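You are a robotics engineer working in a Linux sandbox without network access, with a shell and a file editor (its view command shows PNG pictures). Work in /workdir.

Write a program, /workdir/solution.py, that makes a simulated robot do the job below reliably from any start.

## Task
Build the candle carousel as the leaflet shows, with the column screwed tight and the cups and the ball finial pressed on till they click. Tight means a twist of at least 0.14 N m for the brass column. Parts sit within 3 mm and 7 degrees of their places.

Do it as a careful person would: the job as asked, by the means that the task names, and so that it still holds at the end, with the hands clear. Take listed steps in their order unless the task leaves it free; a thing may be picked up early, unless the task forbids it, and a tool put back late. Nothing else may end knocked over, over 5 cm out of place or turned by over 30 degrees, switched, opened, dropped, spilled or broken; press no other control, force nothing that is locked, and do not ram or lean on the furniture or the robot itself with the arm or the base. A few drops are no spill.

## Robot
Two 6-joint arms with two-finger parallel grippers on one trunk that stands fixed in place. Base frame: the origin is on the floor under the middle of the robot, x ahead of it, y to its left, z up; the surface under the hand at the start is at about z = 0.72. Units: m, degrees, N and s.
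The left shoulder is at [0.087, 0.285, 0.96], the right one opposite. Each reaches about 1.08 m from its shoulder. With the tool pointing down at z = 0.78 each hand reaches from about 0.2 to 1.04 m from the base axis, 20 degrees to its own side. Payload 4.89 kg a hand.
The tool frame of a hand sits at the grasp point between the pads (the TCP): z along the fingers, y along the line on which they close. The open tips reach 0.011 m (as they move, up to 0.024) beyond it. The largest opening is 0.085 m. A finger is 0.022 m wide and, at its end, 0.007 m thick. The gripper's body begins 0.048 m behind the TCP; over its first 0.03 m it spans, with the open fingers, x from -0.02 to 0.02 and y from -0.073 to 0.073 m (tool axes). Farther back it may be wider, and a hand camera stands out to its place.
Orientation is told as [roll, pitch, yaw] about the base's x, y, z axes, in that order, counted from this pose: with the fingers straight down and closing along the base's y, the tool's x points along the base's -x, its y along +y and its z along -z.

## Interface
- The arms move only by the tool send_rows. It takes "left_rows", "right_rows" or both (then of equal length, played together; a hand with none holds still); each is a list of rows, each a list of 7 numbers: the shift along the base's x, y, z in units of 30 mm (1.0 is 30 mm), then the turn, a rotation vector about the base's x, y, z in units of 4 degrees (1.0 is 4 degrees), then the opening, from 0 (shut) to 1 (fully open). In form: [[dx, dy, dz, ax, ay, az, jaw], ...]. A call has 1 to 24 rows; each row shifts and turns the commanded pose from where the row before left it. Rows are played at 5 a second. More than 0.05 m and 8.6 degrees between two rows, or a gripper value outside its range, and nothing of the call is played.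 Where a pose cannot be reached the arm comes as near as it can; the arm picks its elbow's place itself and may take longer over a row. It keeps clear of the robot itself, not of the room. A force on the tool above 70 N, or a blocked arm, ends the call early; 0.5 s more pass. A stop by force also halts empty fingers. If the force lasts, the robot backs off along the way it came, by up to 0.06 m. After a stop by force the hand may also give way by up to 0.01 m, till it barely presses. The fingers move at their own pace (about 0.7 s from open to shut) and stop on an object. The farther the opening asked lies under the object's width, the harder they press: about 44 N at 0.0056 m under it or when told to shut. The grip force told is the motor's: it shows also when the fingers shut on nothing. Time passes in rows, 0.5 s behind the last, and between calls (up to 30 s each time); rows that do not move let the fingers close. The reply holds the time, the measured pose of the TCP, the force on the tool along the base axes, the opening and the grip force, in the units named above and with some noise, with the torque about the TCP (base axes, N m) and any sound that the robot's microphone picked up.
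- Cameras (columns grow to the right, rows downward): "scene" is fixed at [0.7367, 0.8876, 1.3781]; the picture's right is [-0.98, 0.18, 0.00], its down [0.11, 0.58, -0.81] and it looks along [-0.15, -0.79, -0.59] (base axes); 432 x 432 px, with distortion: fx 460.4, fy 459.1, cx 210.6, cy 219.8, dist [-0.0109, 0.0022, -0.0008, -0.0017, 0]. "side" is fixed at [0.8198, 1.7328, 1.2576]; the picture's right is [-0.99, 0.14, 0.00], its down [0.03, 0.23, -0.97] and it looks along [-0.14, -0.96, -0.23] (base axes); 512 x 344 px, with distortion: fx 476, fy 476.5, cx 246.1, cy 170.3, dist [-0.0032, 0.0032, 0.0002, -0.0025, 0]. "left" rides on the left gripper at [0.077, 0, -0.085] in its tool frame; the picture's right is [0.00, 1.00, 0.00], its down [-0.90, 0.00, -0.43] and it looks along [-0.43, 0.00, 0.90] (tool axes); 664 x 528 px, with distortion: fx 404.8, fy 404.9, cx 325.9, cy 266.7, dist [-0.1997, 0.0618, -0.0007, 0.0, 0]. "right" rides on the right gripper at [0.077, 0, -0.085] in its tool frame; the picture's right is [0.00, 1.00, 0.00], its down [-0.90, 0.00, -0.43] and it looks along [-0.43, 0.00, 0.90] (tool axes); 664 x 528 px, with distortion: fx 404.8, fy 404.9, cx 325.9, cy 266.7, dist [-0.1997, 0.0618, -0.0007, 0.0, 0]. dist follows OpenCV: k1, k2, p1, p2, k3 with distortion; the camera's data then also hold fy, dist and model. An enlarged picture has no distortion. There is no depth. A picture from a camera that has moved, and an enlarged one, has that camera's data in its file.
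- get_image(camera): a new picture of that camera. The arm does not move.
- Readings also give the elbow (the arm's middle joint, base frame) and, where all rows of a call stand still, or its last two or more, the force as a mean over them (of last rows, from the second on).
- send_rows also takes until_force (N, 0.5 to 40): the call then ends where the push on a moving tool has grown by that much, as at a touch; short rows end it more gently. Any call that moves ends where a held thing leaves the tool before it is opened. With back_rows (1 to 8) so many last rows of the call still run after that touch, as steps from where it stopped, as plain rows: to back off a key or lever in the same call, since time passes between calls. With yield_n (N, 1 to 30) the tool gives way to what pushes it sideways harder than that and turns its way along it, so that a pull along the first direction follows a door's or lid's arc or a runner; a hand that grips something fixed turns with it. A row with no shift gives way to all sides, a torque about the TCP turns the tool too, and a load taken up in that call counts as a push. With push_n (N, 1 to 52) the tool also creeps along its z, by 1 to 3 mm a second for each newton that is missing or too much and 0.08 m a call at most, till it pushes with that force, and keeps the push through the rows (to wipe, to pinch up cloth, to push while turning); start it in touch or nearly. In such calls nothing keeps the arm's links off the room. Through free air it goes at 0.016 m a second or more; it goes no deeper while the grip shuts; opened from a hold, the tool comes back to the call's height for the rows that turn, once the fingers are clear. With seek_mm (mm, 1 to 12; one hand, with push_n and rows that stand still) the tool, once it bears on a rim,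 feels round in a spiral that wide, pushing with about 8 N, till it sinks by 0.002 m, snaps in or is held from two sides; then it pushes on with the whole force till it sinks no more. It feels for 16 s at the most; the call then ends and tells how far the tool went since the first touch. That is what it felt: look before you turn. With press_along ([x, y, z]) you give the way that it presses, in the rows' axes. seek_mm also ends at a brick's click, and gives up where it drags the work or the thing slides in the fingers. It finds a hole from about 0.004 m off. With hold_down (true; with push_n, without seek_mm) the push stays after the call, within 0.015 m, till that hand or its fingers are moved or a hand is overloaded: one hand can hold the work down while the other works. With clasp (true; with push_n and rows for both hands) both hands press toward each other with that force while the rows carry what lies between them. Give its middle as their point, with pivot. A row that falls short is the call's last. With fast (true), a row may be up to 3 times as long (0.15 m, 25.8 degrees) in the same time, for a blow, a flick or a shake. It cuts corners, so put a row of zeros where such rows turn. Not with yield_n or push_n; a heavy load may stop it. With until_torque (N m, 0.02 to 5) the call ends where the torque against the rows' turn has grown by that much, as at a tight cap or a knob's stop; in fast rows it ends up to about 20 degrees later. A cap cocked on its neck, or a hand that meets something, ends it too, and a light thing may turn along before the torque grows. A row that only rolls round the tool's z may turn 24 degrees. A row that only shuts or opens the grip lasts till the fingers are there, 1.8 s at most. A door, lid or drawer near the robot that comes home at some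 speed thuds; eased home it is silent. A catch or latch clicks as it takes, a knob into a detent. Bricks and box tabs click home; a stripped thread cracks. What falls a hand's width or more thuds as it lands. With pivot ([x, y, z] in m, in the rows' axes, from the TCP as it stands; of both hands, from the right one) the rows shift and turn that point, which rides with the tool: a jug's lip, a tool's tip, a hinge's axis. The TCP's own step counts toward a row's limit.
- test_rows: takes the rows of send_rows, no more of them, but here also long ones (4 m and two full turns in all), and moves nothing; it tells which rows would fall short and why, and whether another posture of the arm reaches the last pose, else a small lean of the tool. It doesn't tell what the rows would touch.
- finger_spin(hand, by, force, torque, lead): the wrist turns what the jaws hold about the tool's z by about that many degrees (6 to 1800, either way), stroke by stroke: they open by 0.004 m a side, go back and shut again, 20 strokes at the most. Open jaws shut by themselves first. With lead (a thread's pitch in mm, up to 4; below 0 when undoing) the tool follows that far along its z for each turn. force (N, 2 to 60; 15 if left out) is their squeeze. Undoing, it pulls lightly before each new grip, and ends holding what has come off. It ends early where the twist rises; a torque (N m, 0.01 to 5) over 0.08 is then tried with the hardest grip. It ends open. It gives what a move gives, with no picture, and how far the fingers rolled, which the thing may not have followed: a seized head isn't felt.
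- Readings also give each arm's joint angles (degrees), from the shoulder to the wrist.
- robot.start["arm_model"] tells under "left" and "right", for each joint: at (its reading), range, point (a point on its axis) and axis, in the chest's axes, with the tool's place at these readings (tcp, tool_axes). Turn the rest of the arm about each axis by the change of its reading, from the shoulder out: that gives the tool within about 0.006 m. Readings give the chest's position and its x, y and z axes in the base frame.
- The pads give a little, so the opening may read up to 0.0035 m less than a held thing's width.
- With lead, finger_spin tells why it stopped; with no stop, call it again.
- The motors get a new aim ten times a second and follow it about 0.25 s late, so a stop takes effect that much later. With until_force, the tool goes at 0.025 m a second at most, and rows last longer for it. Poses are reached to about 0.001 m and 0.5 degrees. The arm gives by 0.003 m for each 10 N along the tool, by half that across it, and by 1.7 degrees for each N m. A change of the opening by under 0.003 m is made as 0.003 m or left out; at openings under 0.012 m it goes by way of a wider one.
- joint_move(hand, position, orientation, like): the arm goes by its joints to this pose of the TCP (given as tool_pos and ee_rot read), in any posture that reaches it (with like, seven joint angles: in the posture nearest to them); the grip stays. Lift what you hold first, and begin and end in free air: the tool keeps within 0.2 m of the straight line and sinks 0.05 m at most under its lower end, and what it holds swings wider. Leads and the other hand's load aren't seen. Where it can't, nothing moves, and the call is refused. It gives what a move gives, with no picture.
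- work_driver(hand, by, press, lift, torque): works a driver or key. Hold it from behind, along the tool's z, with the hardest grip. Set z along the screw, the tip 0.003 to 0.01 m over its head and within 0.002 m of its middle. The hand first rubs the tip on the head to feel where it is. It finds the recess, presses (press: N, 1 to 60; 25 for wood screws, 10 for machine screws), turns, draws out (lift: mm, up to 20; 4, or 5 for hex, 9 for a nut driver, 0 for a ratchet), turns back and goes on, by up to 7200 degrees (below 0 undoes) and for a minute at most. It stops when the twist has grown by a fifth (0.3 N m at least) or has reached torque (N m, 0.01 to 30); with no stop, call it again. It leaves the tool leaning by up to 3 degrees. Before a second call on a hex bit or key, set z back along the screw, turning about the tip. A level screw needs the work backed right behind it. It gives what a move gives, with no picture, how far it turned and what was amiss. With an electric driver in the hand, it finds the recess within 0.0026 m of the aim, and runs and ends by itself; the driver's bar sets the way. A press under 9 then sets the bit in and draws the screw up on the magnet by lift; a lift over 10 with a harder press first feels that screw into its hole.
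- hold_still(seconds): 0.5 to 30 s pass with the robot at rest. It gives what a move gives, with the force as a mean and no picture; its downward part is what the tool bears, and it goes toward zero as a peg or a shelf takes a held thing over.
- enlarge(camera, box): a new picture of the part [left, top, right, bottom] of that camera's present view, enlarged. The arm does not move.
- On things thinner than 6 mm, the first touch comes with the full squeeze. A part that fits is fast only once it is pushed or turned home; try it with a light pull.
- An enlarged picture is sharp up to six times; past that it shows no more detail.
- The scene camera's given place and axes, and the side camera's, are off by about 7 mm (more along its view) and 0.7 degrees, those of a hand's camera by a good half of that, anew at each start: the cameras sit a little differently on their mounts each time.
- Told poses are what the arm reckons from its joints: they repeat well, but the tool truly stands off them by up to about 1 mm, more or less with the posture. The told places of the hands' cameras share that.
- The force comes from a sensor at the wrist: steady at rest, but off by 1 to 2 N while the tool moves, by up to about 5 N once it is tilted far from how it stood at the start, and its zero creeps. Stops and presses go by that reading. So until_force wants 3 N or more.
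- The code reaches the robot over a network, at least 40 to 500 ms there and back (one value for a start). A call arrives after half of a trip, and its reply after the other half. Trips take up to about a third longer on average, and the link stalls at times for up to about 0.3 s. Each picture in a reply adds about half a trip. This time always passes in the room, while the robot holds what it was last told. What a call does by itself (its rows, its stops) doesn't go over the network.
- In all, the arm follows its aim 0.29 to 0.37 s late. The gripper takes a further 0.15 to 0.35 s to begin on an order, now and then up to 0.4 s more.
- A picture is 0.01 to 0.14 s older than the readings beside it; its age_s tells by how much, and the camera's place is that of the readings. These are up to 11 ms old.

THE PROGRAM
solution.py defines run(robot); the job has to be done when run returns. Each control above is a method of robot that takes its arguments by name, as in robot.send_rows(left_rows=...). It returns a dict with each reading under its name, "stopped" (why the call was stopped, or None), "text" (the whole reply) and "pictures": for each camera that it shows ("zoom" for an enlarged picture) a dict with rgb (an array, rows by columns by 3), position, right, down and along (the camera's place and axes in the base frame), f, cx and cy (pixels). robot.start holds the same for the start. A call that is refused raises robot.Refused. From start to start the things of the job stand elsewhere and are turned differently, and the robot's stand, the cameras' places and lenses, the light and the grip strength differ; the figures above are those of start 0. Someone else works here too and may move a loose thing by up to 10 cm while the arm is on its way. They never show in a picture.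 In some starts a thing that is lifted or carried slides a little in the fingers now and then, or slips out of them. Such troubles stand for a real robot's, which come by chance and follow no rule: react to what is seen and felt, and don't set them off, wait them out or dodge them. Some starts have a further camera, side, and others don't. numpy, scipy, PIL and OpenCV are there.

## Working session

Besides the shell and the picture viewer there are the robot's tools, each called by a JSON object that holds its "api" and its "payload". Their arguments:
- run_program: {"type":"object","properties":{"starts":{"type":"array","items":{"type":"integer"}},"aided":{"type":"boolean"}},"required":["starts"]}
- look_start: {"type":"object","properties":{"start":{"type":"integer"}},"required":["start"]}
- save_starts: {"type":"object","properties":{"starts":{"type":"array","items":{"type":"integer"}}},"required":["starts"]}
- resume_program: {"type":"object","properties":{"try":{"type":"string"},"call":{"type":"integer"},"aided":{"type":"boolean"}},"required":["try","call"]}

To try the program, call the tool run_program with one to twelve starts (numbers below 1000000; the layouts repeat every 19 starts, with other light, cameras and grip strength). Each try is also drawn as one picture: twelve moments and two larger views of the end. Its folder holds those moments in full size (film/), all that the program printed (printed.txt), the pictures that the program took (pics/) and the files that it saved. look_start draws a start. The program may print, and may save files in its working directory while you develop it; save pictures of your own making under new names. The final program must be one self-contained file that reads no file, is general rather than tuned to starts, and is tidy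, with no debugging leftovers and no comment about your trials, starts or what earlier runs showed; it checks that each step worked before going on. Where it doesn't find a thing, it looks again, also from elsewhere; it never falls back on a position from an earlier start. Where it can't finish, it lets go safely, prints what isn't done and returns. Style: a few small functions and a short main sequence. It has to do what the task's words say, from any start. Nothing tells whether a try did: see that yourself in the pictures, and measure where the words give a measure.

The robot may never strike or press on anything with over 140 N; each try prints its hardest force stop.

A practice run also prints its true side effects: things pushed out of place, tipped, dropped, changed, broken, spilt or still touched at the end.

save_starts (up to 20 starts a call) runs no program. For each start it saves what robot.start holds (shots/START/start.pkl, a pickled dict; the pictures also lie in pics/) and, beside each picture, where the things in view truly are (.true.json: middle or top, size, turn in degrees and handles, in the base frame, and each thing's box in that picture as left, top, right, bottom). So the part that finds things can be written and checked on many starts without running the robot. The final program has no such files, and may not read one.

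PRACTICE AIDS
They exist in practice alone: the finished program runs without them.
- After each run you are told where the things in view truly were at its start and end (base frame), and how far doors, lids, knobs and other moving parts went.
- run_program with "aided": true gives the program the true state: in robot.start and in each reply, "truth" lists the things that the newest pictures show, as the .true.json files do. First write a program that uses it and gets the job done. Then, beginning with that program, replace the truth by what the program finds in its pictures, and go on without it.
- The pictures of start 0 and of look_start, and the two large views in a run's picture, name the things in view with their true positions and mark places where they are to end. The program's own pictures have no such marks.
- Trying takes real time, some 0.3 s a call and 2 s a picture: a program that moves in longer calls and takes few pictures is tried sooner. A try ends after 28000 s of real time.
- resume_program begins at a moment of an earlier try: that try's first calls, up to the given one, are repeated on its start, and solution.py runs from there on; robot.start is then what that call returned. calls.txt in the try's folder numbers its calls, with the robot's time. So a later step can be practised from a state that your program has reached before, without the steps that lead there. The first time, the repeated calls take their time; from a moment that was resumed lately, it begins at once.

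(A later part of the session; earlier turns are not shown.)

{"api": "run_program", "payload": {"starts": [38,39,40,41,42,43,44,45,46,47]}}

```text
start 38: the program ran to its end; ended at 0 s after 0 calls; force stops 0; side effects: none; picture: runs/020_start38/film.png
truly, at the start (base frame, m): carousel base middle [0.65, 0.07, 0.737], turned -134.0 degrees; chime candle middle [0.927, 0.238, 0.771], turned -130.0 degrees; chime candle middle [0.891, 0.196, 0.771], turned -130.0 degrees; chime candle middle [0.855, 0.153, 0.771], turned -130.0 degrees; chime candle middle [0.818, 0.11, 0.771], turned -130.0 degrees; fan hub middle [0.689, 0.253, 0.737], turned -55.0 degrees; fan vane middle [0.481, -0.019, 0.752], turned -45.0 degrees; fan vane middle [0.438, -0.063, 0.752], turned -45.0 degrees; fan vane middle [0.394, -0.107, 0.752], turned -45.0 degrees; fan vane middle [0.578, -0.079, 0.731], turned 11.0 degrees; fan vane middle [0.387, -0.206, 0.727], turned 98.0 degrees; fan vane middle [0.473, -0.186, 0.752], turned -45.0 degrees; brass column middle [0.81, 0.33, 0.812], turned -130.0 degrees; candle cup middle [0.918, 0.335, 0.735], turned 137.0 degrees; candle cup middle [0.839, 0.24, 0.743], turned -130.0 degrees; candle cup middle [0.802, 0.198, 0.743], turned -130.0 degrees
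truly, at the end (base frame, m): carousel base middle [0.65, 0.07, 0.737], turned -134.0 degrees; chime candle middle [0.927, 0.238, 0.771], turned -130.0 degrees; chime candle middle [0.891, 0.196, 0.771], turned -130.0 degrees; chime candle middle [0.855, 0.153, 0.771], turned -130.0 degrees; chime candle middle [0.818, 0.11, 0.771], turned -130.0 degrees; fan hub middle [0.689, 0.253, 0.737], turned -55.0 degrees; fan vane middle [0.481, -0.019, 0.752], turned -45.0 degrees; fan vane middle [0.438, -0.063, 0.752], turned -45.0 degrees; fan vane middle [0.394, -0.107, 0.752], turned -45.0 degrees; fan vane middle [0.578, -0.079, 0.731], turned 11.0 degrees; fan vane middle [0.387, -0.206, 0.727], turned 98.0 degrees; fan vane middle [0.473, -0.186, 0.752], turned -45.0 degrees; brass column middle [0.81, 0.33, 0.812], turned -130.0 degrees; candle cup middle [0.918, 0.335, 0.735], turned 137.0 degrees; candle cup middle [0.839, 0.24, 0.743], turned -130.0 degrees; candle cup middle [0.802, 0.198, 0.743], turned -130.0 degrees
t=0.0 #0 hand.travel(hand.hops(PARKED), self.obstacles(hand, other_joints=self.other(hand).joints))
    ~~~~~~~~~~~^^^^^^^^^^^^^^^^^^^^^^^^^^^^^^^^^^^^^^^^^^^^^^^^^^^^^^^^^^^^^^^^^^^^^^^^^^^^^^^
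  File "solution.py", line 917, in travel
    self.follow([self.arm.frames(joints)[0] for joints in best[1][1:]])
    ~~~~~~~~~~~^^^^^^^^^^^^^^^^^^^^^^^^^^^^^^^^^^^^^^^^^^^^^^^^^^^^^^^^
  File "solution.py", line 827, in follow
    stopped = self.send(poses)
  File "solution.py", line 819, in send
    return self.command([[*step[:3] / 0.03, *np.degrees(step[3:]) / 4] for step in steps], **options)
           ~~~~~~~~~~~~^^^^^^^^^^^^^^^^^^^^^^^^^^^^^^^^^^^^^^^^^^^^^^^^^^^^^^^^^^^^^^^^^^^^^^^^^^^^^^
  File "solution.py", line 1772, in _chaos
    if _CHAOS and self.held and not options and len(rows) > 2 and _S.get('drop', 0) > 0:
       ^^^^^^
NameError: name '_CHAOS' is not defined. Did you mean: '_chaos'?

start 39: the program ran to its end; ended at 0 s after 0 calls; force stops 0; side effects: none; picture: runs/020_start39/film.png
truly, at the start (base frame, m): carousel base middle [0.71, 0.053, 0.737], turned 139.0 degrees; chime candle middle [1.017, 0.24, 0.771], turned -135.0 degrees; chime candle middle [0.977, 0.201, 0.771], turned -135.0 degrees; chime candle middle [0.938, 0.161, 0.771], turned -135.0 degrees; chime candle middle [0.898, 0.122, 0.771], turned -135.0 degrees; fan hub middle [0.764, 0.226, 0.737], turned 33.0 degrees; fan vane middle [0.552, -0.019, 0.752], turned -45.0 degrees; fan vane middle [0.508, -0.063, 0.752], turned -45.0 degrees; fan vane middle [0.465, -0.107, 0.752], turned -45.0 degrees; fan vane middle [0.631, -0.098, 0.752], turned -45.0 degrees; fan vane middle [0.588, -0.142, 0.752], turned -45.0 degrees; fan vane middle [0.469, -0.21, 0.727], turned 119.0 degrees; brass column middle [0.907, 0.342, 0.812], turned -135.0 degrees; candle cup middle [1.001, 0.296, 0.743], turned -173.0 degrees; candle cup middle [0.928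, 0.25, 0.743], turned -135.0 degrees; candle cup middle [0.871, 0.267, 0.743], turned -40.0 degrees
truly, at the end (base frame, m): carousel base middle [0.71, 0.053, 0.737], turned 139.0 degrees; chime candle middle [1.017, 0.24, 0.771], turned -135.0 degrees; chime candle middle [0.977, 0.201, 0.771], turned -135.0 degrees; chime candle middle [0.938, 0.161, 0.771], turned -135.0 degrees; chime candle middle [0.898, 0.122, 0.771], turned -135.0 degrees; fan hub middle [0.764, 0.226, 0.737], turned 33.0 degrees; fan vane middle [0.552, -0.019, 0.752], turned -45.0 degrees; fan vane middle [0.508, -0.063, 0.752], turned -45.0 degrees; fan vane middle [0.465, -0.107, 0.752], turned -45.0 degrees; fan vane middle [0.631, -0.098, 0.752], turned -45.0 degrees; fan vane middle [0.588, -0.142, 0.752], turned -45.0 degrees; fan vane middle [0.469, -0.21, 0.727], turned 119.0 degrees; brass column middle [0.907, 0.342, 0.812], turned -135.0 degrees; candle cup middle [1.001, 0.296, 0.743], turned -173.0 degrees; candle cup middle [0.928, 0.25, 0.743], turned -135.0 degrees; candle cup middle [0.871, 0.267, 0.743], turned -40.0 degrees
t=0.0 #0 hand.travel(hand.hops(PARKED), self.obstacles(hand, other_joints=self.other(hand).joints))
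    ~~~~~~~~~~~^^^^^^^^^^^^^^^^^^^^^^^^^^^^^^^^^^^^^^^^^^^^^^^^^^^^^^^^^^^^^^^^^^^^^^^^^^^^^^^
  File "solution.py", line 917, in travel
    self.follow([self.arm.frames(joints)[0] for joints in best[1][1:]])
    ~~~~~~~~~~~^^^^^^^^^^^^^^^^^^^^^^^^^^^^^^^^^^^^^^^^^^^^^^^^^^^^^^^^
  File "solution.py", line 827, in follow
    stopped = self.send(poses)
  File "solution.py", line 819, in send
    return self.command([[*step[:3] / 0.03, *np.degrees(step[3:]) / 4] for step in steps], **options)
           ~~~~~~~~~~~~^^^^^^^^^^^^^^^^^^^^^^^^^^^^^^^^^^^^^^^^^^^^^^^^^^^^^^^^^^^^^^^^^^^^^^^^^^^^^^
  File "solution.py", line 1772, in _chaos
    if _CHAOS and self.held and not options and len(rows) > 2 and _S.get('drop', 0) > 0:
       ^^^^^^
NameError: name '_CHAOS' is not defined. Did you mean: '_chaos'?

start 40: the program ran to its end; ended at 0 s after 0 calls; force stops 0; side effects: none; picture: runs/020_start40/film.png
truly, at the start (base frame, m): carousel base middle [0.573, -0.078, 0.737], turned -135.0 degrees; chime candle middle [0.875, 0.099, 0.771], turned -135.0 degrees; chime candle middle [0.836, 0.059, 0.771], turned -135.0 degrees; chime candle middle [0.796, 0.02, 0.771], turned -135.0 degrees; chime candle middle [0.757, -0.02, 0.771], turned -135.0 degrees; fan hub middle [0.466, -0.005, 0.729], turned -130.0 degrees; fan vane middle [0.411, -0.16, 0.752], turned -45.0 degrees; fan vane middle [0.367, -0.204, 0.752], turned -45.0 degrees; fan vane middle [0.323, -0.248, 0.752], turned -45.0 degrees; fan vane middle [0.512, -0.219, 0.731], turned -120.0 degrees; fan vane middle [0.446, -0.284, 0.752], turned -45.0 degrees; fan vane middle [0.355, -0.357, 0.731], turned -179.0 degrees; brass column middle [0.766, 0.2, 0.812], turned -135.0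 degrees; candle cup middle [0.831, 0.211, 0.735], turned -88.0 degrees; candle cup middle [0.787, 0.108, 0.743], turned -135.0 degrees; candle cup middle [0.711, 0.114, 0.743], turned -48.0 degrees
truly, at the end (base frame, m): carousel base middle [0.573, -0.078, 0.737], turned -135.0 degrees; chime candle middle [0.875, 0.099, 0.771], turned -135.0 degrees; chime candle middle [0.836, 0.059, 0.771], turned -135.0 degrees; chime candle middle [0.796, 0.02, 0.771], turned -135.0 degrees; chime candle middle [0.757, -0.02, 0.771], turned -135.0 degrees; fan hub middle [0.466, -0.005, 0.729], turned -130.0 degrees; fan vane middle [0.411, -0.16, 0.752], turned -45.0 degrees; fan vane middle [0.367, -0.204, 0.752], turned -45.0 degrees; fan vane middle [0.323, -0.248, 0.752], turned -45.0 degrees; fan vane middle [0.512, -0.219, 0.731], turned -120.0 degrees; fan vane middle [0.446, -0.284, 0.752], turned -45.0 degrees; fan vane middle [0.355, -0.357, 0.731], turned -179.0 degrees; brass column middle [0.766, 0.2, 0.812], turned -135.0 degrees; candle cup middle [0.831, 0.211, 0.735], turned -88.0 degrees; candle cup middle [0.787, 0.108, 0.743], turned -135.0 degrees; candle cup middle [0.711, 0.114, 0.743], turned -48.0 degrees
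t=0.0 #0 hand.travel(hand.hops(PARKED), self.obstacles(hand, other_joints=self.other(hand).joints))
    ~~~~~~~~~~~^^^^^^^^^^^^^^^^^^^^^^^^^^^^^^^^^^^^^^^^^^^^^^^^^^^^^^^^^^^^^^^^^^^^^^^^^^^^^^^
  File "solution.py", line 917, in travel
    self.follow([self.arm.frames(joints)[0] for joints in best[1][1:]])
    ~~~~~~~~~~~^^^^^^^^^^^^^^^^^^^^^^^^^^^^^^^^^^^^^^^^^^^^^^^^^^^^^^^^
  File "solution.py", line 827, in follow
    stopped = self.send(poses)
  File "solution.py", line 819, in send
    return self.command([[*step[:3] / 0.03, *np.degrees(step[3:]) / 4] for step in steps], **options)
           ~~~~~~~~~~~~^^^^^^^^^^^^^^^^^^^^^^^^^^^^^^^^^^^^^^^^^^^^^^^^^^^^^^^^^^^^^^^^^^^^^^^^^^^^^^
  File "solution.py", line 1772, in _chaos
    if _CHAOS and self.held and not options and len(rows) > 2 and _S.get('drop', 0) > 0:
       ^^^^^^
NameError: name '_CHAOS' is not defined. Did you mean: '_chaos'?

start 41: the program ran to its end; ended at 0 s after 0 calls; force stops 0; side effects: none; picture: runs/020_start41/film.png
truly, at the start (base frame, m): carousel base middle [0.643, -0.148, 0.737], turned -135.0 degrees; chime candle middle [0.946, 0.028, 0.771], turned -135.0 degrees; chime candle middle [0.907, -0.011, 0.771], turned -135.0 degrees; chime candle middle [0.867, -0.051, 0.771], turned -135.0 degrees; chime candle middle [0.827, -0.09, 0.771], turned -135.0 degrees; fan hub middle [0.842, 0.207, 0.733], turned -35.0 degrees; fan vane middle [0.353, -0.364, 0.727], turned -55.0 degrees; fan vane middle [0.438, -0.275, 0.752], turned -45.0 degrees; fan vane middle [0.394, -0.319, 0.752], turned -45.0 degrees; fan vane middle [0.52, -0.187, 0.729], turned -75.0 degrees; fan vane middle [0.517, -0.354, 0.752], turned -45.0 degrees; fan vane middle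 [0.45, -0.409, 0.731], turned -141.0 degrees; brass column middle [0.836, 0.13, 0.812], turned -135.0 degrees; candle cup middle [0.926, 0.085, 0.743], turned 12.0 degrees; candle cup middle [0.858, 0.038, 0.743], turned -135.0 degrees; candle cup middle [0.818, -0.002, 0.743], turned -135.0 degrees
truly, at the end (base frame, m): carousel base middle [0.643, -0.148, 0.737], turned -135.0 degrees; chime candle middle [0.946, 0.028, 0.771], turned -135.0 degrees; chime candle middle [0.907, -0.011, 0.771], turned -135.0 degrees; chime candle middle [0.867, -0.051, 0.771], turned -135.0 degrees; chime candle middle [0.827, -0.09, 0.771], turned -135.0 degrees; fan hub middle [0.842, 0.207, 0.733], turned -35.0 degrees; fan vane middle [0.353, -0.364, 0.727], turned -55.0 degrees; fan vane middle [0.438, -0.275, 0.752], turned -45.0 degrees; fan vane middle [0.394, -0.319, 0.752], turned -45.0 degrees; fan vane middle [0.52, -0.187, 0.729], turned -75.0 degrees; fan vane middle [0.517, -0.354, 0.752], turned -45.0 degrees; fan vane middle [0.45, -0.409, 0.731], turned -141.0 degrees; brass column middle [0.836, 0.13, 0.812], turned -135.0 degrees; candle cup middle [0.926, 0.085, 0.743], turned 12.0 degrees; candle cup middle [0.858, 0.038, 0.743], turned -135.0 degrees; candle cup middle [0.818, -0.002, 0.743], turned -135.0 degrees
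t=0.0 #0 hand.travel(hand.hops(PARKED), self.obstacles(hand, other_joints=self.other(hand).joints))
    ~~~~~~~~~~~^^^^^^^^^^^^^^^^^^^^^^^^^^^^^^^^^^^^^^^^^^^^^^^^^^^^^^^^^^^^^^^^^^^^^^^^^^^^^^^
  File "solution.py", line 917, in travel
    self.follow([self.arm.frames(joints)[0] for joints in best[1][1:]])
    ~~~~~~~~~~~^^^^^^^^^^^^^^^^^^^^^^^^^^^^^^^^^^^^^^^^^^^^^^^^^^^^^^^^
  File "solution.py", line 827, in follow
    stopped = self.send(poses)
  File "solution.py", line 819, in send
    return self.command([[*step[:3] / 0.03, *np.degrees(step[3:]) / 4] for step in steps], **options)
           ~~~~~~~~~~~~^^^^^^^^^^^^^^^^^^^^^^^^^^^^^^^^^^^^^^^^^^^^^^^^^^^^^^^^^^^^^^^^^^^^^^^^^^^^^^
  File "solution.py", line 1772, in _chaos
    if _CHAOS and self.held and not options and len(rows) > 2 and _S.get('drop', 0) > 0:
       ^^^^^^
NameError: name '_CHAOS' is not defined. Did you mean: '_chaos'?

start 42: the program ran to its end; ended at 0 s after 0 calls; force stops 0; side effects: none; picture: runs/020_start42/film.png
truly, at the start (base frame, m): carousel base middle [0.681, 0.132, 0.737], turned -137.0 degrees; chime candle middle [0.981, 0.276, 0.771], turned -135.0 degrees; chime candle middle [0.942, 0.236, 0.771], turned -135.0 degrees; chime candle middle [0.902, 0.197, 0.771], turned -135.0 degrees; chime candle middle [0.863, 0.157, 0.771], turned -135.0 degrees; fan hub middle [1.01, 0.416, 0.729], turned -57.0 degrees; fan vane middle [0.553, 0.036, 0.731], turned -167.0 degrees; fan vane middle [0.473, -0.027, 0.752], turned -45.0 degrees; fan vane middle [0.429, -0.071, 0.752], turned -45.0 degrees; fan vane middle [0.624, -0.056, 0.731], turned -154.0 degrees; fan vane middle [0.364, -0.11, 0.727], turned 145.0 degrees; fan vane middle [0.454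, -0.194, 0.731], turned -136.0 degrees; brass column middle [0.872, 0.377, 0.812], turned -135.0 degrees; candle cup middle [0.933, 0.325, 0.743], turned -135.0 degrees; candle cup middle [0.893, 0.285, 0.743], turned -135.0 degrees; candle cup middle [0.853, 0.246, 0.743], turned -135.0 degrees
truly, at the end (base frame, m): carousel base middle [0.681, 0.132, 0.737], turned -137.0 degrees; chime candle middle [0.981, 0.276, 0.771], turned -135.0 degrees; chime candle middle [0.942, 0.236, 0.771], turned -135.0 degrees; chime candle middle [0.902, 0.197, 0.771], turned -135.0 degrees; chime candle middle [0.863, 0.157, 0.771], turned -135.0 degrees; fan hub middle [1.01, 0.416, 0.729], turned -57.0 degrees; fan vane middle [0.553, 0.036, 0.731], turned -167.0 degrees; fan vane middle [0.473, -0.027, 0.752], turned -45.0 degrees; fan vane middle [0.429, -0.071, 0.752], turned -45.0 degrees; fan vane middle [0.624, -0.056, 0.731], turned -154.0 degrees; fan vane middle [0.364, -0.11, 0.727], turned 145.0 degrees; fan vane middle [0.454, -0.194, 0.731], turned -136.0 degrees; brass column middle [0.872, 0.377, 0.812], turned -135.0 degrees; candle cup middle [0.933, 0.325, 0.743], turned -135.0 degrees; candle cup middle [0.893, 0.285, 0.743], turned -135.0 degrees; candle cup middle [0.853, 0.246, 0.743], turned -135.0 degrees
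t=0.0 #0 hand.travel(hand.hops(PARKED), self.obstacles(hand, other_joints=self.other(hand).joints))
    ~~~~~~~~~~~^^^^^^^^^^^^^^^^^^^^^^^^^^^^^^^^^^^^^^^^^^^^^^^^^^^^^^^^^^^^^^^^^^^^^^^^^^^^^^^
  File "solution.py", line 917, in travel
    self.follow([self.arm.frames(joints)[0] for joints in best[1][1:]])
    ~~~~~~~~~~~^^^^^^^^^^^^^^^^^^^^^^^^^^^^^^^^^^^^^^^^^^^^^^^^^^^^^^^^
  File "solution.py", line 827, in follow
    stopped = self.send(poses)
  File "solution.py", line 819, in send
    return self.command([[*step[:3] / 0.03, *np.degrees(step[3:]) / 4] for step in steps], **options)
           ~~~~~~~~~~~~^^^^^^^^^^^^^^^^^^^^^^^^^^^^^^^^^^^^^^^^^^^^^^^^^^^^^^^^^^^^^^^^^^^^^^^^^^^^^^
  File "solution.py", line 1772, in _chaos
    if _CHAOS and self.held and not options and len(rows) > 2 and _S.get('drop', 0) > 0:
       ^^^^^^
NameError: name '_CHAOS' is not defined. Did you mean: '_chaos'?

start 43: the program ran to its end; ended at 0 s after 0 calls; force stops 0; side effects: none; picture: runs/020_start43/film.png
truly, at the start (base frame, m): carousel base middle [0.686, -0.096, 0.737], turned -141.0 degrees; chime candle middle [0.981, 0.064, 0.771], turned -135.0 degrees; chime candle middle [0.942, 0.024, 0.771], turned -135.0 degrees; chime candle middle [0.902, -0.015, 0.771], turned -135.0 degrees; chime candle middle [0.863, -0.055, 0.771], turned -135.0 degrees; fan hub middle [0.717, 0.099, 0.734], turned -51.0 degrees; fan vane middle [0.517, -0.196, 0.752], turned -45.0 degrees; fan vane middle [0.473, -0.24, 0.752], turned -45.0 degrees; fan vane middle [0.429, -0.283, 0.752], turned -45.0 degrees; fan vane middle [0.596, -0.275, 0.752], turned -45.0 degrees; fan vane middle [0.512, -0.37, 0.731], turned 53.0 degrees; fan vane middle [0.371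, -0.344, 0.727], turned -59.0 degrees; brass column middle [0.872, 0.165, 0.812], turned -135.0 degrees; candle cup middle [0.949, 0.105, 0.743], turned -111.0 degrees; candle cup middle [0.893, 0.073, 0.743], turned -135.0 degrees; candle cup middle [0.817, 0.07, 0.743], turned 105.0 degrees
truly, at the end (base frame, m): carousel base middle [0.686, -0.096, 0.737], turned -141.0 degrees; chime candle middle [0.981, 0.064, 0.771], turned -135.0 degrees; chime candle middle [0.942, 0.024, 0.771], turned -135.0 degrees; chime candle middle [0.902, -0.015, 0.771], turned -135.0 degrees; chime candle middle [0.863, -0.055, 0.771], turned -135.0 degrees; fan hub middle [0.717, 0.099, 0.734], turned -51.0 degrees; fan vane middle [0.517, -0.196, 0.752], turned -45.0 degrees; fan vane middle [0.473, -0.24, 0.752], turned -45.0 degrees; fan vane middle [0.429, -0.283, 0.752], turned -45.0 degrees; fan vane middle [0.596, -0.275, 0.752], turned -45.0 degrees; fan vane middle [0.512, -0.37, 0.731], turned 53.0 degrees; fan vane middle [0.371, -0.344, 0.727], turned -59.0 degrees; brass column middle [0.872, 0.165, 0.812], turned -135.0 degrees; candle cup middle [0.949, 0.105, 0.743], turned -111.0 degrees; candle cup middle [0.893, 0.073, 0.743], turned -135.0 degrees; candle cup middle [0.817, 0.07, 0.743], turned 105.0 degrees
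t=0.0 #0 hand.travel(hand.hops(PARKED), self.obstacles(hand, other_joints=self.other(hand).joints))
    ~~~~~~~~~~~^^^^^^^^^^^^^^^^^^^^^^^^^^^^^^^^^^^^^^^^^^^^^^^^^^^^^^^^^^^^^^^^^^^^^^^^^^^^^^^
  File "solution.py", line 917, in travel
    self.follow([self.arm.frames(joints)[0] for joints in best[1][1:]])
    ~~~~~~~~~~~^^^^^^^^^^^^^^^^^^^^^^^^^^^^^^^^^^^^^^^^^^^^^^^^^^^^^^^^
  File "solution.py", line 827, in follow
    stopped = self.send(poses)
  File "solution.py", line 819, in send
    return self.command([[*step[:3] / 0.03, *np.degrees(step[3:]) / 4] for step in steps], **options)
           ~~~~~~~~~~~~^^^^^^^^^^^^^^^^^^^^^^^^^^^^^^^^^^^^^^^^^^^^^^^^^^^^^^^^^^^^^^^^^^^^^^^^^^^^^^
  File "solution.py", line 1772, in _chaos
    if _CHAOS and self.held and not options and len(rows) > 2 and _S.get('drop', 0) > 0:
       ^^^^^^
NameError: name '_CHAOS' is not defined. Did you mean: '_chaos'?

start 44: the program ran to its end; ended at 0 s after 0 calls; force stops 0; side effects: none; picture: runs/020_start44/film.png
truly, at the start (base frame, m): carousel base middle [0.622, -0.084, 0.737], turned -129.0 degrees; chime candle middle [0.946, 0.099, 0.771], turned -135.0 degrees; chime candle middle [0.906, 0.06, 0.771], turned -135.0 degrees; chime candle middle [0.867, 0.02, 0.771], turned -135.0 degrees; chime candle middle [0.827, -0.02, 0.771], turned -135.0 degrees; fan hub middle [0.687, 0.046, 0.733], turned 39.0 degrees; fan vane middle [0.482, -0.16, 0.752], turned -45.0 degrees; fan vane middle [0.438, -0.204, 0.752], turned -45.0 degrees; fan vane middle [0.394, -0.248, 0.752], turned -45.0 degrees; fan vane middle [0.561, -0.24, 0.752], turned -45.0 degrees; fan vane middle [0.517, -0.283, 0.752], turned -45.0 degrees; fan vane middle [0.473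, -0.327, 0.752], turned -45.0 degrees; brass column middle [0.836, 0.2, 0.812], turned -135.0 degrees; candle cup middle [0.897, 0.148, 0.743], turned -135.0 degrees; candle cup middle [0.858, 0.108, 0.743], turned -135.0 degrees; candle cup middle [0.792, 0.133, 0.743], turned -16.0 degrees
truly, at the end (base frame, m): carousel base middle [0.622, -0.084, 0.737], turned -129.0 degrees; chime candle middle [0.946, 0.099, 0.771], turned -135.0 degrees; chime candle middle [0.906, 0.06, 0.771], turned -135.0 degrees; chime candle middle [0.867, 0.02, 0.771], turned -135.0 degrees; chime candle middle [0.827, -0.02, 0.771], turned -135.0 degrees; fan hub middle [0.687, 0.046, 0.733], turned 39.0 degrees; fan vane middle [0.482, -0.16, 0.752], turned -45.0 degrees; fan vane middle [0.438, -0.204, 0.752], turned -45.0 degrees; fan vane middle [0.394, -0.248, 0.752], turned -45.0 degrees; fan vane middle [0.561, -0.24, 0.752], turned -45.0 degrees; fan vane middle [0.517, -0.283, 0.752], turned -45.0 degrees; fan vane middle [0.473, -0.327, 0.752], turned -45.0 degrees; brass column middle [0.836, 0.2, 0.812], turned -135.0 degrees; candle cup middle [0.897, 0.148, 0.743], turned -135.0 degrees; candle cup middle [0.858, 0.108, 0.743], turned -135.0 degrees; candle cup middle [0.792, 0.133, 0.743], turned -16.0 degrees
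t=0.0 #0 hand.travel(hand.hops(PARKED), self.obstacles(hand, other_joints=self.other(hand).joints))
    ~~~~~~~~~~~^^^^^^^^^^^^^^^^^^^^^^^^^^^^^^^^^^^^^^^^^^^^^^^^^^^^^^^^^^^^^^^^^^^^^^^^^^^^^^^
  File "solution.py", line 917, in travel
    self.follow([self.arm.frames(joints)[0] for joints in best[1][1:]])
    ~~~~~~~~~~~^^^^^^^^^^^^^^^^^^^^^^^^^^^^^^^^^^^^^^^^^^^^^^^^^^^^^^^^
  File "solution.py", line 827, in follow
    stopped = self.send(poses)
  File "solution.py", line 819, in send
    return self.command([[*step[:3] / 0.03, *np.degrees(step[3:]) / 4] for step in steps], **options)
           ~~~~~~~~~~~~^^^^^^^^^^^^^^^^^^^^^^^^^^^^^^^^^^^^^^^^^^^^^^^^^^^^^^^^^^^^^^^^^^^^^^^^^^^^^^
  File "solution.py", line 1772, in _chaos
    if _CHAOS and self.held and not options and len(rows) > 2 and _S.get('drop', 0) > 0:
       ^^^^^^
NameError: name '_CHAOS' is not defined. Did you mean: '_chaos'?

start 45: the program ran to its end; ended at 0 s after 0 calls; force stops 0; side effects: none; picture: runs/020_start45/film.png
truly, at the start (base frame, m): carousel base middle [0.54, -0.034, 0.737], turned -137.0 degrees; chime candle middle [0.84, 0.134, 0.771], turned -135.0 degrees; chime candle middle [0.8, 0.095, 0.771], turned -135.0 degrees; chime candle middle [0.761, 0.055, 0.771], turned -135.0 degrees; chime candle middle [0.721, 0.016, 0.771], turned -135.0 degrees; fan hub middle [0.759, 0.337, 0.729], turned 102.0 degrees; fan vane middle [0.272, -0.324, 0.727], turned -31.0 degrees; fan vane middle [0.332, -0.169, 0.752], turned -45.0 degrees; fan vane middle [0.288, -0.213, 0.752], turned -45.0 degrees; fan vane middle [0.455, -0.204, 0.752], turned -45.0 degrees; fan vane middle [0.411, -0.248, 0.752], turned -45.0 degrees; fan vane middle [0.367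, -0.292, 0.752], turned -45.0 degrees; brass column middle [0.73, 0.235, 0.812], turned -135.0 degrees; candle cup middle [0.828, 0.187, 0.743], turned 152.0 degrees; candle cup middle [0.752, 0.144, 0.743], turned -135.0 degrees; candle cup middle [0.699, 0.093, 0.743], turned 26.0 degrees
truly, at the end (base frame, m): carousel base middle [0.54, -0.034, 0.737], turned -137.0 degrees; chime candle middle [0.84, 0.134, 0.771], turned -135.0 degrees; chime candle middle [0.8, 0.095, 0.771], turned -135.0 degrees; chime candle middle [0.761, 0.055, 0.771], turned -135.0 degrees; chime candle middle [0.721, 0.016, 0.771], turned -135.0 degrees; fan hub middle [0.759, 0.337, 0.729], turned 102.0 degrees; fan vane middle [0.272, -0.324, 0.727], turned -31.0 degrees; fan vane middle [0.332, -0.169, 0.752], turned -45.0 degrees; fan vane middle [0.288, -0.213, 0.752], turned -45.0 degrees; fan vane middle [0.455, -0.204, 0.752], turned -45.0 degrees; fan vane middle [0.411, -0.248, 0.752], turned -45.0 degrees; fan vane middle [0.367, -0.292, 0.752], turned -45.0 degrees; brass column middle [0.73, 0.235, 0.812], turned -135.0 degrees; candle cup middle [0.828, 0.187, 0.743], turned 152.0 degrees; candle cup middle [0.752, 0.144, 0.743], turned -135.0 degrees; candle cup middle [0.699, 0.093, 0.743], turned 26.0 degrees
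t=0.0 #0 hand.travel(hand.hops(PARKED), self.obstacles(hand, other_joints=self.other(hand).joints))
    ~~~~~~~~~~~^^^^^^^^^^^^^^^^^^^^^^^^^^^^^^^^^^^^^^^^^^^^^^^^^^^^^^^^^^^^^^^^^^^^^^^^^^^^^^^
  File "solution.py", line 917, in travel
    self.follow([self.arm.frames(joints)[0] for joints in best[1][1:]])
    ~~~~~~~~~~~^^^^^^^^^^^^^^^^^^^^^^^^^^^^^^^^^^^^^^^^^^^^^^^^^^^^^^^^
  File "solution.py", line 827, in follow
    stopped = self.send(poses)
  File "solution.py", line 819, in send
    return self.command([[*step[:3] / 0.03, *np.degrees(step[3:]) / 4] for step in steps], **options)
           ~~~~~~~~~~~~^^^^^^^^^^^^^^^^^^^^^^^^^^^^^^^^^^^^^^^^^^^^^^^^^^^^^^^^^^^^^^^^^^^^^^^^^^^^^^
  File "solution.py", line 1772, in _chaos
    if _CHAOS and self.held and not options and len(rows) > 2 and _S.get('drop', 0) > 0:
       ^^^^^^
NameError: name '_CHAOS' is not defined. Did you mean: '_chaos'?

start 46: the program ran to its end; ended at 0 s after 0 calls; force stops 0; side effects: none; picture: runs/020_start46/film.png
truly, at the start (base frame, m): carousel base middle [0.669, -0.101, 0.737], turned -136.0 degrees; chime candle middle [0.975, 0.056, 0.771], turned -133.0 degrees; chime candle middle [0.937, 0.014, 0.771], turned -133.0 degrees; chime candle middle [0.899, -0.027, 0.771], turned -133.0 degrees; chime candle middle [0.861, -0.068, 0.771], turned -133.0 degrees; fan hub middle [0.912, 0.231, 0.729], turned 80.0 degrees; fan vane middle [0.517, -0.196, 0.752], turned -45.0 degrees; fan vane middle [0.473, -0.24, 0.752], turned -45.0 degrees; fan vane middle [0.429, -0.284, 0.752], turned -45.0 degrees; fan vane middle [0.596, -0.275, 0.752], turned -45.0 degrees; fan vane middle [0.371, -0.379, 0.727], turned -19.0 degrees; fan vane middle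 [0.55, -0.34, 0.735], turned -130.0 degrees; brass column middle [0.862, 0.152, 0.812], turned -133.0 degrees; candle cup middle [0.993, 0.124, 0.735], turned 113.0 degrees; candle cup middle [0.886, 0.061, 0.743], turned -133.0 degrees; candle cup middle [0.848, 0.02, 0.743], turned -133.0 degrees
truly, at the end (base frame, m): carousel base middle [0.669, -0.101, 0.737], turned -136.0 degrees; chime candle middle [0.975, 0.056, 0.771], turned -133.0 degrees; chime candle middle [0.937, 0.014, 0.771], turned -133.0 degrees; chime candle middle [0.899, -0.027, 0.771], turned -133.0 degrees; chime candle middle [0.861, -0.068, 0.771], turned -133.0 degrees; fan hub middle [0.912, 0.231, 0.729], turned 80.0 degrees; fan vane middle [0.517, -0.196, 0.752], turned -45.0 degrees; fan vane middle [0.473, -0.24, 0.752], turned -45.0 degrees; fan vane middle [0.429, -0.284, 0.752], turned -45.0 degrees; fan vane middle [0.596, -0.275, 0.752], turned -45.0 degrees; fan vane middle [0.371, -0.379, 0.727], turned -19.0 degrees; fan vane middle [0.55, -0.34, 0.735], turned -130.0 degrees; brass column middle [0.862, 0.152, 0.812], turned -133.0 degrees; candle cup middle [0.993, 0.124, 0.735], turned 113.0 degrees; candle cup middle [0.886, 0.061, 0.743], turned -133.0 degrees; candle cup middle [0.848, 0.02, 0.743], turned -133.0 degrees
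t=0.0 #0 hand.travel(hand.hops(PARKED), self.obstacles(hand, other_joints=self.other(hand).joints))
    ~~~~~~~~~~~^^^^^^^^^^^^^^^^^^^^^^^^^^^^^^^^^^^^^^^^^^^^^^^^^^^^^^^^^^^^^^^^^^^^^^^^^^^^^^^
  File "solution.py", line 917, in travel
    self.follow([self.arm.frames(joints)[0] for joints in best[1][1:]])
    ~~~~~~~~~~~^^^^^^^^^^^^^^^^^^^^^^^^^^^^^^^^^^^^^^^^^^^^^^^^^^^^^^^^
  File "solution.py", line 827, in follow
    stopped = self.send(poses)
  File "solution.py", line 819, in send
    return self.command([[*step[:3] / 0.03, *np.degrees(step[3:]) / 4] for step in steps], **options)
           ~~~~~~~~~~~~^^^^^^^^^^^^^^^^^^^^^^^^^^^^^^^^^^^^^^^^^^^^^^^^^^^^^^^^^^^^^^^^^^^^^^^^^^^^^^
  File "solution.py", line 1772, in _chaos
    if _CHAOS and self.held and not options and len(rows) > 2 and _S.get('drop', 0) > 0:
       ^^^^^^
NameError: name '_CHAOS' is not defined. Did you mean: '_chaos'?

start 47: the program ran to its end; ended at 0 s after 0 calls; force stops 0; side effects: none; picture: runs/020_start47/film.png
truly, at the start (base frame, m): carousel base middle [0.593, 0.018, 0.737], turned 32.0 degrees; chime candle middle [0.911, 0.205, 0.771], turned -135.0 degrees; chime candle middle [0.871, 0.166, 0.771], turned -135.0 degrees; chime candle middle [0.832, 0.126, 0.771], turned -135.0 degrees; chime candle middle [0.792, 0.086, 0.771], turned -135.0 degrees; fan hub middle [0.712, 0.12, 0.737], turned 56.0 degrees; fan vane middle [0.352, -0.262, 0.727], turned -75.0 degrees; fan vane middle [0.402, -0.097, 0.752], turned -45.0 degrees; fan vane middle [0.358, -0.141, 0.752], turned -45.0 degrees; fan vane middle [0.296, -0.151, 0.727], turned 125.0 degrees; fan vane middle [0.481, -0.176, 0.752], turned -45.0 degrees; fan vane middle [0.438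, -0.22, 0.752], turned -45.0 degrees; brass column middle [0.801, 0.306, 0.812], turned -135.0 degrees; candle cup middle [0.858, 0.289, 0.743], turned 59.0 degrees; candle cup middle [0.771, 0.254, 0.743], turned -165.0 degrees; candle cup middle [0.783, 0.175, 0.743], turned -135.0 degrees
truly, at the end (base frame, m): carousel base middle [0.593, 0.018, 0.737], turned 32.0 degrees; chime candle middle [0.911, 0.205, 0.771], turned -135.0 degrees; chime candle middle [0.871, 0.166, 0.771], turned -135.0 degrees; chime candle middle [0.832, 0.126, 0.771], turned -135.0 degrees; chime candle middle [0.792, 0.086, 0.771], turned -135.0 degrees; fan hub middle [0.712, 0.12, 0.737], turned 56.0 degrees; fan vane middle [0.352, -0.262, 0.727], turned -75.0 degrees; fan vane middle [0.402, -0.097, 0.752], turned -45.0 degrees; fan vane middle [0.358, -0.141, 0.752], turned -45.0 degrees; fan vane middle [0.296, -0.151, 0.727], turned 125.0 degrees; fan vane middle [0.481, -0.176, 0.752], turned -45.0 degrees; fan vane middle [0.438, -0.22, 0.752], turned -45.0 degrees; brass column middle [0.801, 0.306, 0.812], turned -135.0 degrees; candle cup middle [0.858, 0.289, 0.743], turned 59.0 degrees; candle cup middle [0.771, 0.254, 0.743], turned -165.0 degrees; candle cup middle [0.783, 0.175, 0.743], turned -135.0 degrees
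t=0.0 #0 hand.travel(hand.hops(PARKED), self.obstacles(hand, other_joints=self.other(hand).joints))
    ~~~~~~~~~~~^^^^^^^^^^^^^^^^^^^^^^^^^^^^^^^^^^^^^^^^^^^^^^^^^^^^^^^^^^^^^^^^^^^^^^^^^^^^^^^
  File "solution.py", line 917, in travel
    self.follow([self.arm.frames(joints)[0] for joints in best[1][1:]])
    ~~~~~~~~~~~^^^^^^^^^^^^^^^^^^^^^^^^^^^^^^^^^^^^^^^^^^^^^^^^^^^^^^^^
  File "solution.py", line 827, in follow
    stopped = self.send(poses)
  File "solution.py", line 819, in send
    return self.command([[*step[:3] / 0.03, *np.degrees(step[3:]) / 4] for step in steps], **options)
           ~~~~~~~~~~~~^^^^^^^^^^^^^^^^^^^^^^^^^^^^^^^^^^^^^^^^^^^^^^^^^^^^^^^^^^^^^^^^^^^^^^^^^^^^^^
  File "solution.py", line 1772, in _chaos
    if _CHAOS and self.held and not options and len(rows) > 2 and _S.get('drop', 0) > 0:
       ^^^^^^
NameError: name '_CHAOS' is not defined. Did you mean: '_chaos'?
```

{"api": "run_program", "payload": {"starts": [48]}}

```text
start 48: the program ran to its end; ended at 53 s after 25 calls; force stops 0; side effects: none; picture: runs/021_start48/film.png
truly, at the start (base frame, m): carousel base middle [0.608, -0.13, 0.737], turned -136.0 degrees; chime candle middle [0.911, 0.064, 0.771], turned -135.0 degrees; chime candle middle [0.871, 0.024, 0.771], turned -135.0 degrees; chime candle middle [0.832, -0.016, 0.771], turned -135.0 degrees; chime candle middle [0.792, -0.055, 0.771], turned -135.0 degrees; fan hub middle [0.503, -0.036, 0.729], turned -135.0 degrees; fan vane middle [0.446, -0.196, 0.752], turned -45.0 degrees; fan vane middle [0.402, -0.24, 0.752], turned -45.0 degrees; fan vane middle [0.351, -0.317, 0.731], turned -141.0 degrees; fan vane middle [0.525, -0.275, 0.752], turned -45.0 degrees; fan vane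 middle [0.481, -0.319, 0.752], turned -45.0 degrees; fan vane middle [0.374, -0.439, 0.727], turned 24.0 degrees; brass column middle [0.801, 0.165, 0.812], turned -135.0 degrees; candle cup middle [0.851, 0.188, 0.735], turned 166.0 degrees; candle cup middle [0.809, 0.093, 0.743], turned -155.0 degrees; candle cup middle [0.783, 0.033, 0.743], turned -135.0 degrees
truly, at the end (base frame, m): carousel base middle [0.608, -0.13, 0.737], turned -136.0 degrees; chime candle middle [0.911, 0.064, 0.771], turned -135.0 degrees; chime candle middle [0.871, 0.024, 0.771], turned -135.0 degrees; chime candle middle [0.832, -0.016, 0.771], turned -135.0 degrees; chime candle middle [0.792, -0.055, 0.771], turned -135.0 degrees; fan hub middle [0.503, -0.036, 0.729], turned -135.0 degrees; fan vane middle [0.446, -0.196, 0.752], turned -45.0 degrees; fan vane middle [0.402, -0.24, 0.752], turned -45.0 degrees; fan vane middle [0.351, -0.317, 0.731], turned -141.0 degrees; fan vane middle [0.525, -0.275, 0.752], turned -45.0 degrees; fan vane middle [0.481, -0.319, 0.752], turned -45.0 degrees; fan vane middle [0.374, -0.439, 0.727], turned 24.0 degrees; brass column middle [0.801, 0.165, 0.812], turned -135.0 degrees; candle cup middle [0.851, 0.188, 0.735], turned 166.0 degrees; candle cup middle [0.809, 0.093, 0.743], turned -155.0 degrees; candle cup middle [0.783, 0.033, 0.743], turned -135.0 degrees
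```

```bash
cd /workdir; wc -l src/*; cat build.sh; cat runs/021_start48/log.txt | head -50; cat runs/021_start48/printed.txt | head
```

```text
  155 src/a_geometry.py
  143 src/b_parts.py
  314 src/c_vision.py
  321 src/d_arm.py
  303 src/e_bench.py
  450 src/f_steps.py
 1686 total
#!/bin/bash
# build.sh            -> final program
# build.sh dev [stop-kind] [state file]  -> with development hooks
cd /workdir; cat src/*.py > solution.py
if [ "$1" = dev ]; then
  python - "$2" "$3" >> solution.py <<'P'
import sys, os
print("\n_CHAOS = %s" % os.environ.get("CHAOS", 0))
print("\n_STOP = %r\n_RESUME = %r" % (sys.argv[1], open(sys.argv[2],'rb').read() if sys.argv[2] else None))
P
  cat dev/debug.py >> solution.py
fi
python -c "import ast;ast.parse(open('solution.py').read())" && wc -l solution.py
   v1 candle a=0.61 d=[-1.73  1.38 -0.  ] r=[-0.02  0.   -0.  ] at=[792.57 -55.31 731.99] 0.0s
   v2 candle a=0.50 d=[-1.77  1.19 -0.  ] r=[-0.02 -0.   -0.  ] at=[792.53 -55.5  732.  ] 0.1s
   v3 candle a=0.58 d=[-1.95  1.8  -0.  ] r=[ 0.01 -0.01  0.01] at=[792.36 -54.87 731.99] 0.0s
   v1 candle a=0.60 d=[-1.71  1.14 -0.  ] r=[-0.01 -0.01  0.03] at=[832.18 -15.92 731.99] 0.0s
   v2 candle a=0.52 d=[-1.72  1.46 -0.  ] r=[ 0.   -0.02 -0.  ] at=[832.17 -15.59 732.  ] 0.1s
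   v3 candle a=0.61 d=[-1.92  1.96 -0.  ] r=[ 0.01 -0.01 -0.01] at=[831.97 -15.09 731.99] 0.0s
   v1 candle a=0.57 d=[-1.57  1.12 -0.  ] r=[-0.01 -0.01  0.  ] at=[871.9   23.67 731.99] 0.0s
   v2 candle a=0.50 d=[-1.93  1.66 -0.  ] r=[ 0.01 -0.02  0.01] at=[871.55  24.23 731.99] 0.1s
   v1 candle a=0.58 d=[-1.51  1.26 -0.  ] r=[-0.01 -0.02 -0.  ] at=[911.54  63.43 731.99] 0.0s
   v2 candle a=0.58 d=[-1.87  1.73 -0.  ] r=[ 0.02 -0.01  0.01] at=[911.18  63.91 731.99] 0.0s
   v4 vane a=0.10 d=[ 3.2   0.73 -0.  ] r=[-0.01 -0.01 -0.45] at=[ 325.86 -246.6   751.99] 0.1s
   v5 vane a=0.14 d=[ 0.24 -1.59 -0.  ] r=[ 0.01 -0.    0.01] at=[ 322.63 -249.19  752.  ] 0.1s
   v3 vane a=0.64 d=[ 2.51 -2.49 -0.  ] r=[0.02 0.02 0.09] at=[ 368.69 -206.29  752.02] 0.0s
   v4 vane a=0.57 d=[ 2.55 -2.45  0.  ] r=[0.02 0.   0.08] at=[ 368.74 -206.24  752.02] 0.0s
   v5 vane a=0.66 d=[ 2.38 -1.77  0.  ] r=[-0.03 -0.    0.22] at=[ 368.48 -205.64  751.99] 0.0s
   v3 vane a=0.62 d=[ 2.59 -2.7  -0.  ] r=[0.   0.03 0.21] at=[ 412.53 -162.72  752.02] 0.0s
   v4 vane a=0.63 d=[ 2.54 -2.11  0.  ] r=[-0.08  0.07  0.24] at=[ 412.47 -162.14  752.  ] 0.0s
   v5 vane a=0.61 d=[ 2.23 -1.77  0.  ] r=[-0.   -0.01  0.03] at=[ 412.28 -161.68  752.  ] 0.0s
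   v4 vane a=0.07 d=[ 1.79  2.37 -0.  ] r=[-0.03 -0.01 -0.57] at=[ 405.14 -325.48  751.98] 0.1s
   v5 vane a=0.10 d=[-1.08  0.03 -0.  ] r=[-0.   -0.01  0.07] at=[ 401.9  -328.2   751.99] 0.1s
   v3 vane a=0.63 d=[ 1.41 -1.03 -0.  ] r=[0.03 0.01 0.2 ] at=[ 448.14 -285.49  752.03] 0.0s
   v4 vane a=0.58 d=[ 1.37 -0.95 -0.  ] r=[0.05 0.01 0.11] at=[ 448.16 -285.35  752.04] 0.0s
   v5 vane a=0.63 d=[ 1.  -0.1  0. ] r=[-0.04  0.    0.22] at=[ 447.73 -284.57  751.98] 0.0s
   v3 vane a=0.63 d=[ 1.42 -1.08 -0.  ] r=[0.02 0.03 0.15] at=[ 492.02 -241.67  752.03] 0.0s
   v4 vane a=0.63 d=[ 1.32 -0.7   0.  ] r=[-0.01  0.04  0.18] at=[ 491.9  -241.31  752.02] 0.0s
   v5 vane a=0.60 d=[ 0.88 -0.1   0.  ] r=[-0.02 -0.01  0.16] at=[ 491.48 -240.69  751.99] 0.0s
   search column x1 v1+5: 0.63[801 165 746   0   0] 0.19[781  37 746   0   0] 0.17[848 191 738   0   0] 0.16[805 137 746   0   0] 1s
   search cup x1 v1+5: 0.62[809  94 743   0   0] 0.61[783  33 743   0   0] 0.60[851 188 735   0   0] 0.59[916 215 735   0   0] 1s
   search hub x1 v1+5: 0.54[502 -36 738   0   0] 0.27[ 405 -542  738    0    0] 0.26[ 388 -537  738    0    0] 0.24[ 418 -529  738    0    0] 6s
   search vane x1 v1+5: 0.65[ 393 -429  726   34    0] 0.55[ 337 -331  729   38    2] 0.35[ 448 -572  726   34    0] 0.33[ 419 -559  726   34    0] 19s
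   search finial x1 v1+5: 0.64[689 100 739  82   0] 0.33[ 448 -515  731   82    0] 0.27[ 826 -162  731   82    0] 0.18[873 -86 731  82   0] 2s
stock: missing {} base [ 608.69 -129.83  720.  ] fitted 0 cpu 41
       candle [792.57 -55.3  770.99] tilt 0 0.3
       candle [831.96 -15.1  770.99] tilt 0 0.3
       candle [871.89  23.68 770.99] tilt 0 0.3
       candle [911.18  63.9  770.99] tilt 0 0.3
       vane [ 416.93 -253.7   755.38] tilt 3 0.3
       vane [ 460.94 -210.19  755.38] tilt 3 0.3
       vane [ 496.58 -333.57  755.36] tilt 3 0.3
       vane [ 540.31 -289.41  755.36] tilt 3 0.3
       column [801.22 165.1  746.01] tilt 0 0.3
       cup [809.01  93.5  743.01] tilt 0 0.3
       cup [782.92  33.46 743.04] tilt 0 0.3
       cup [851.42 188.35 735.05] tilt 0 0.3
       cup [916.29 214.98 735.05] tilt 0 0.3
       hub [502.45 -35.95 738.07] tilt 0 0.3
       vane [ 393.08 -429.09  726.34] tilt 34 0.3
       vane [ 336.52 -331.16  728.76] tilt 38 2
       finial [689.47 100.38 738.95] tilt 82 0.3
[array([ 1.18, -1.72,  4.3 ,  0.14,  0.02, -0.03]), array([ 5.23, -2.01,  1.93,  0.11,  0.25,  0.1 ])]
```

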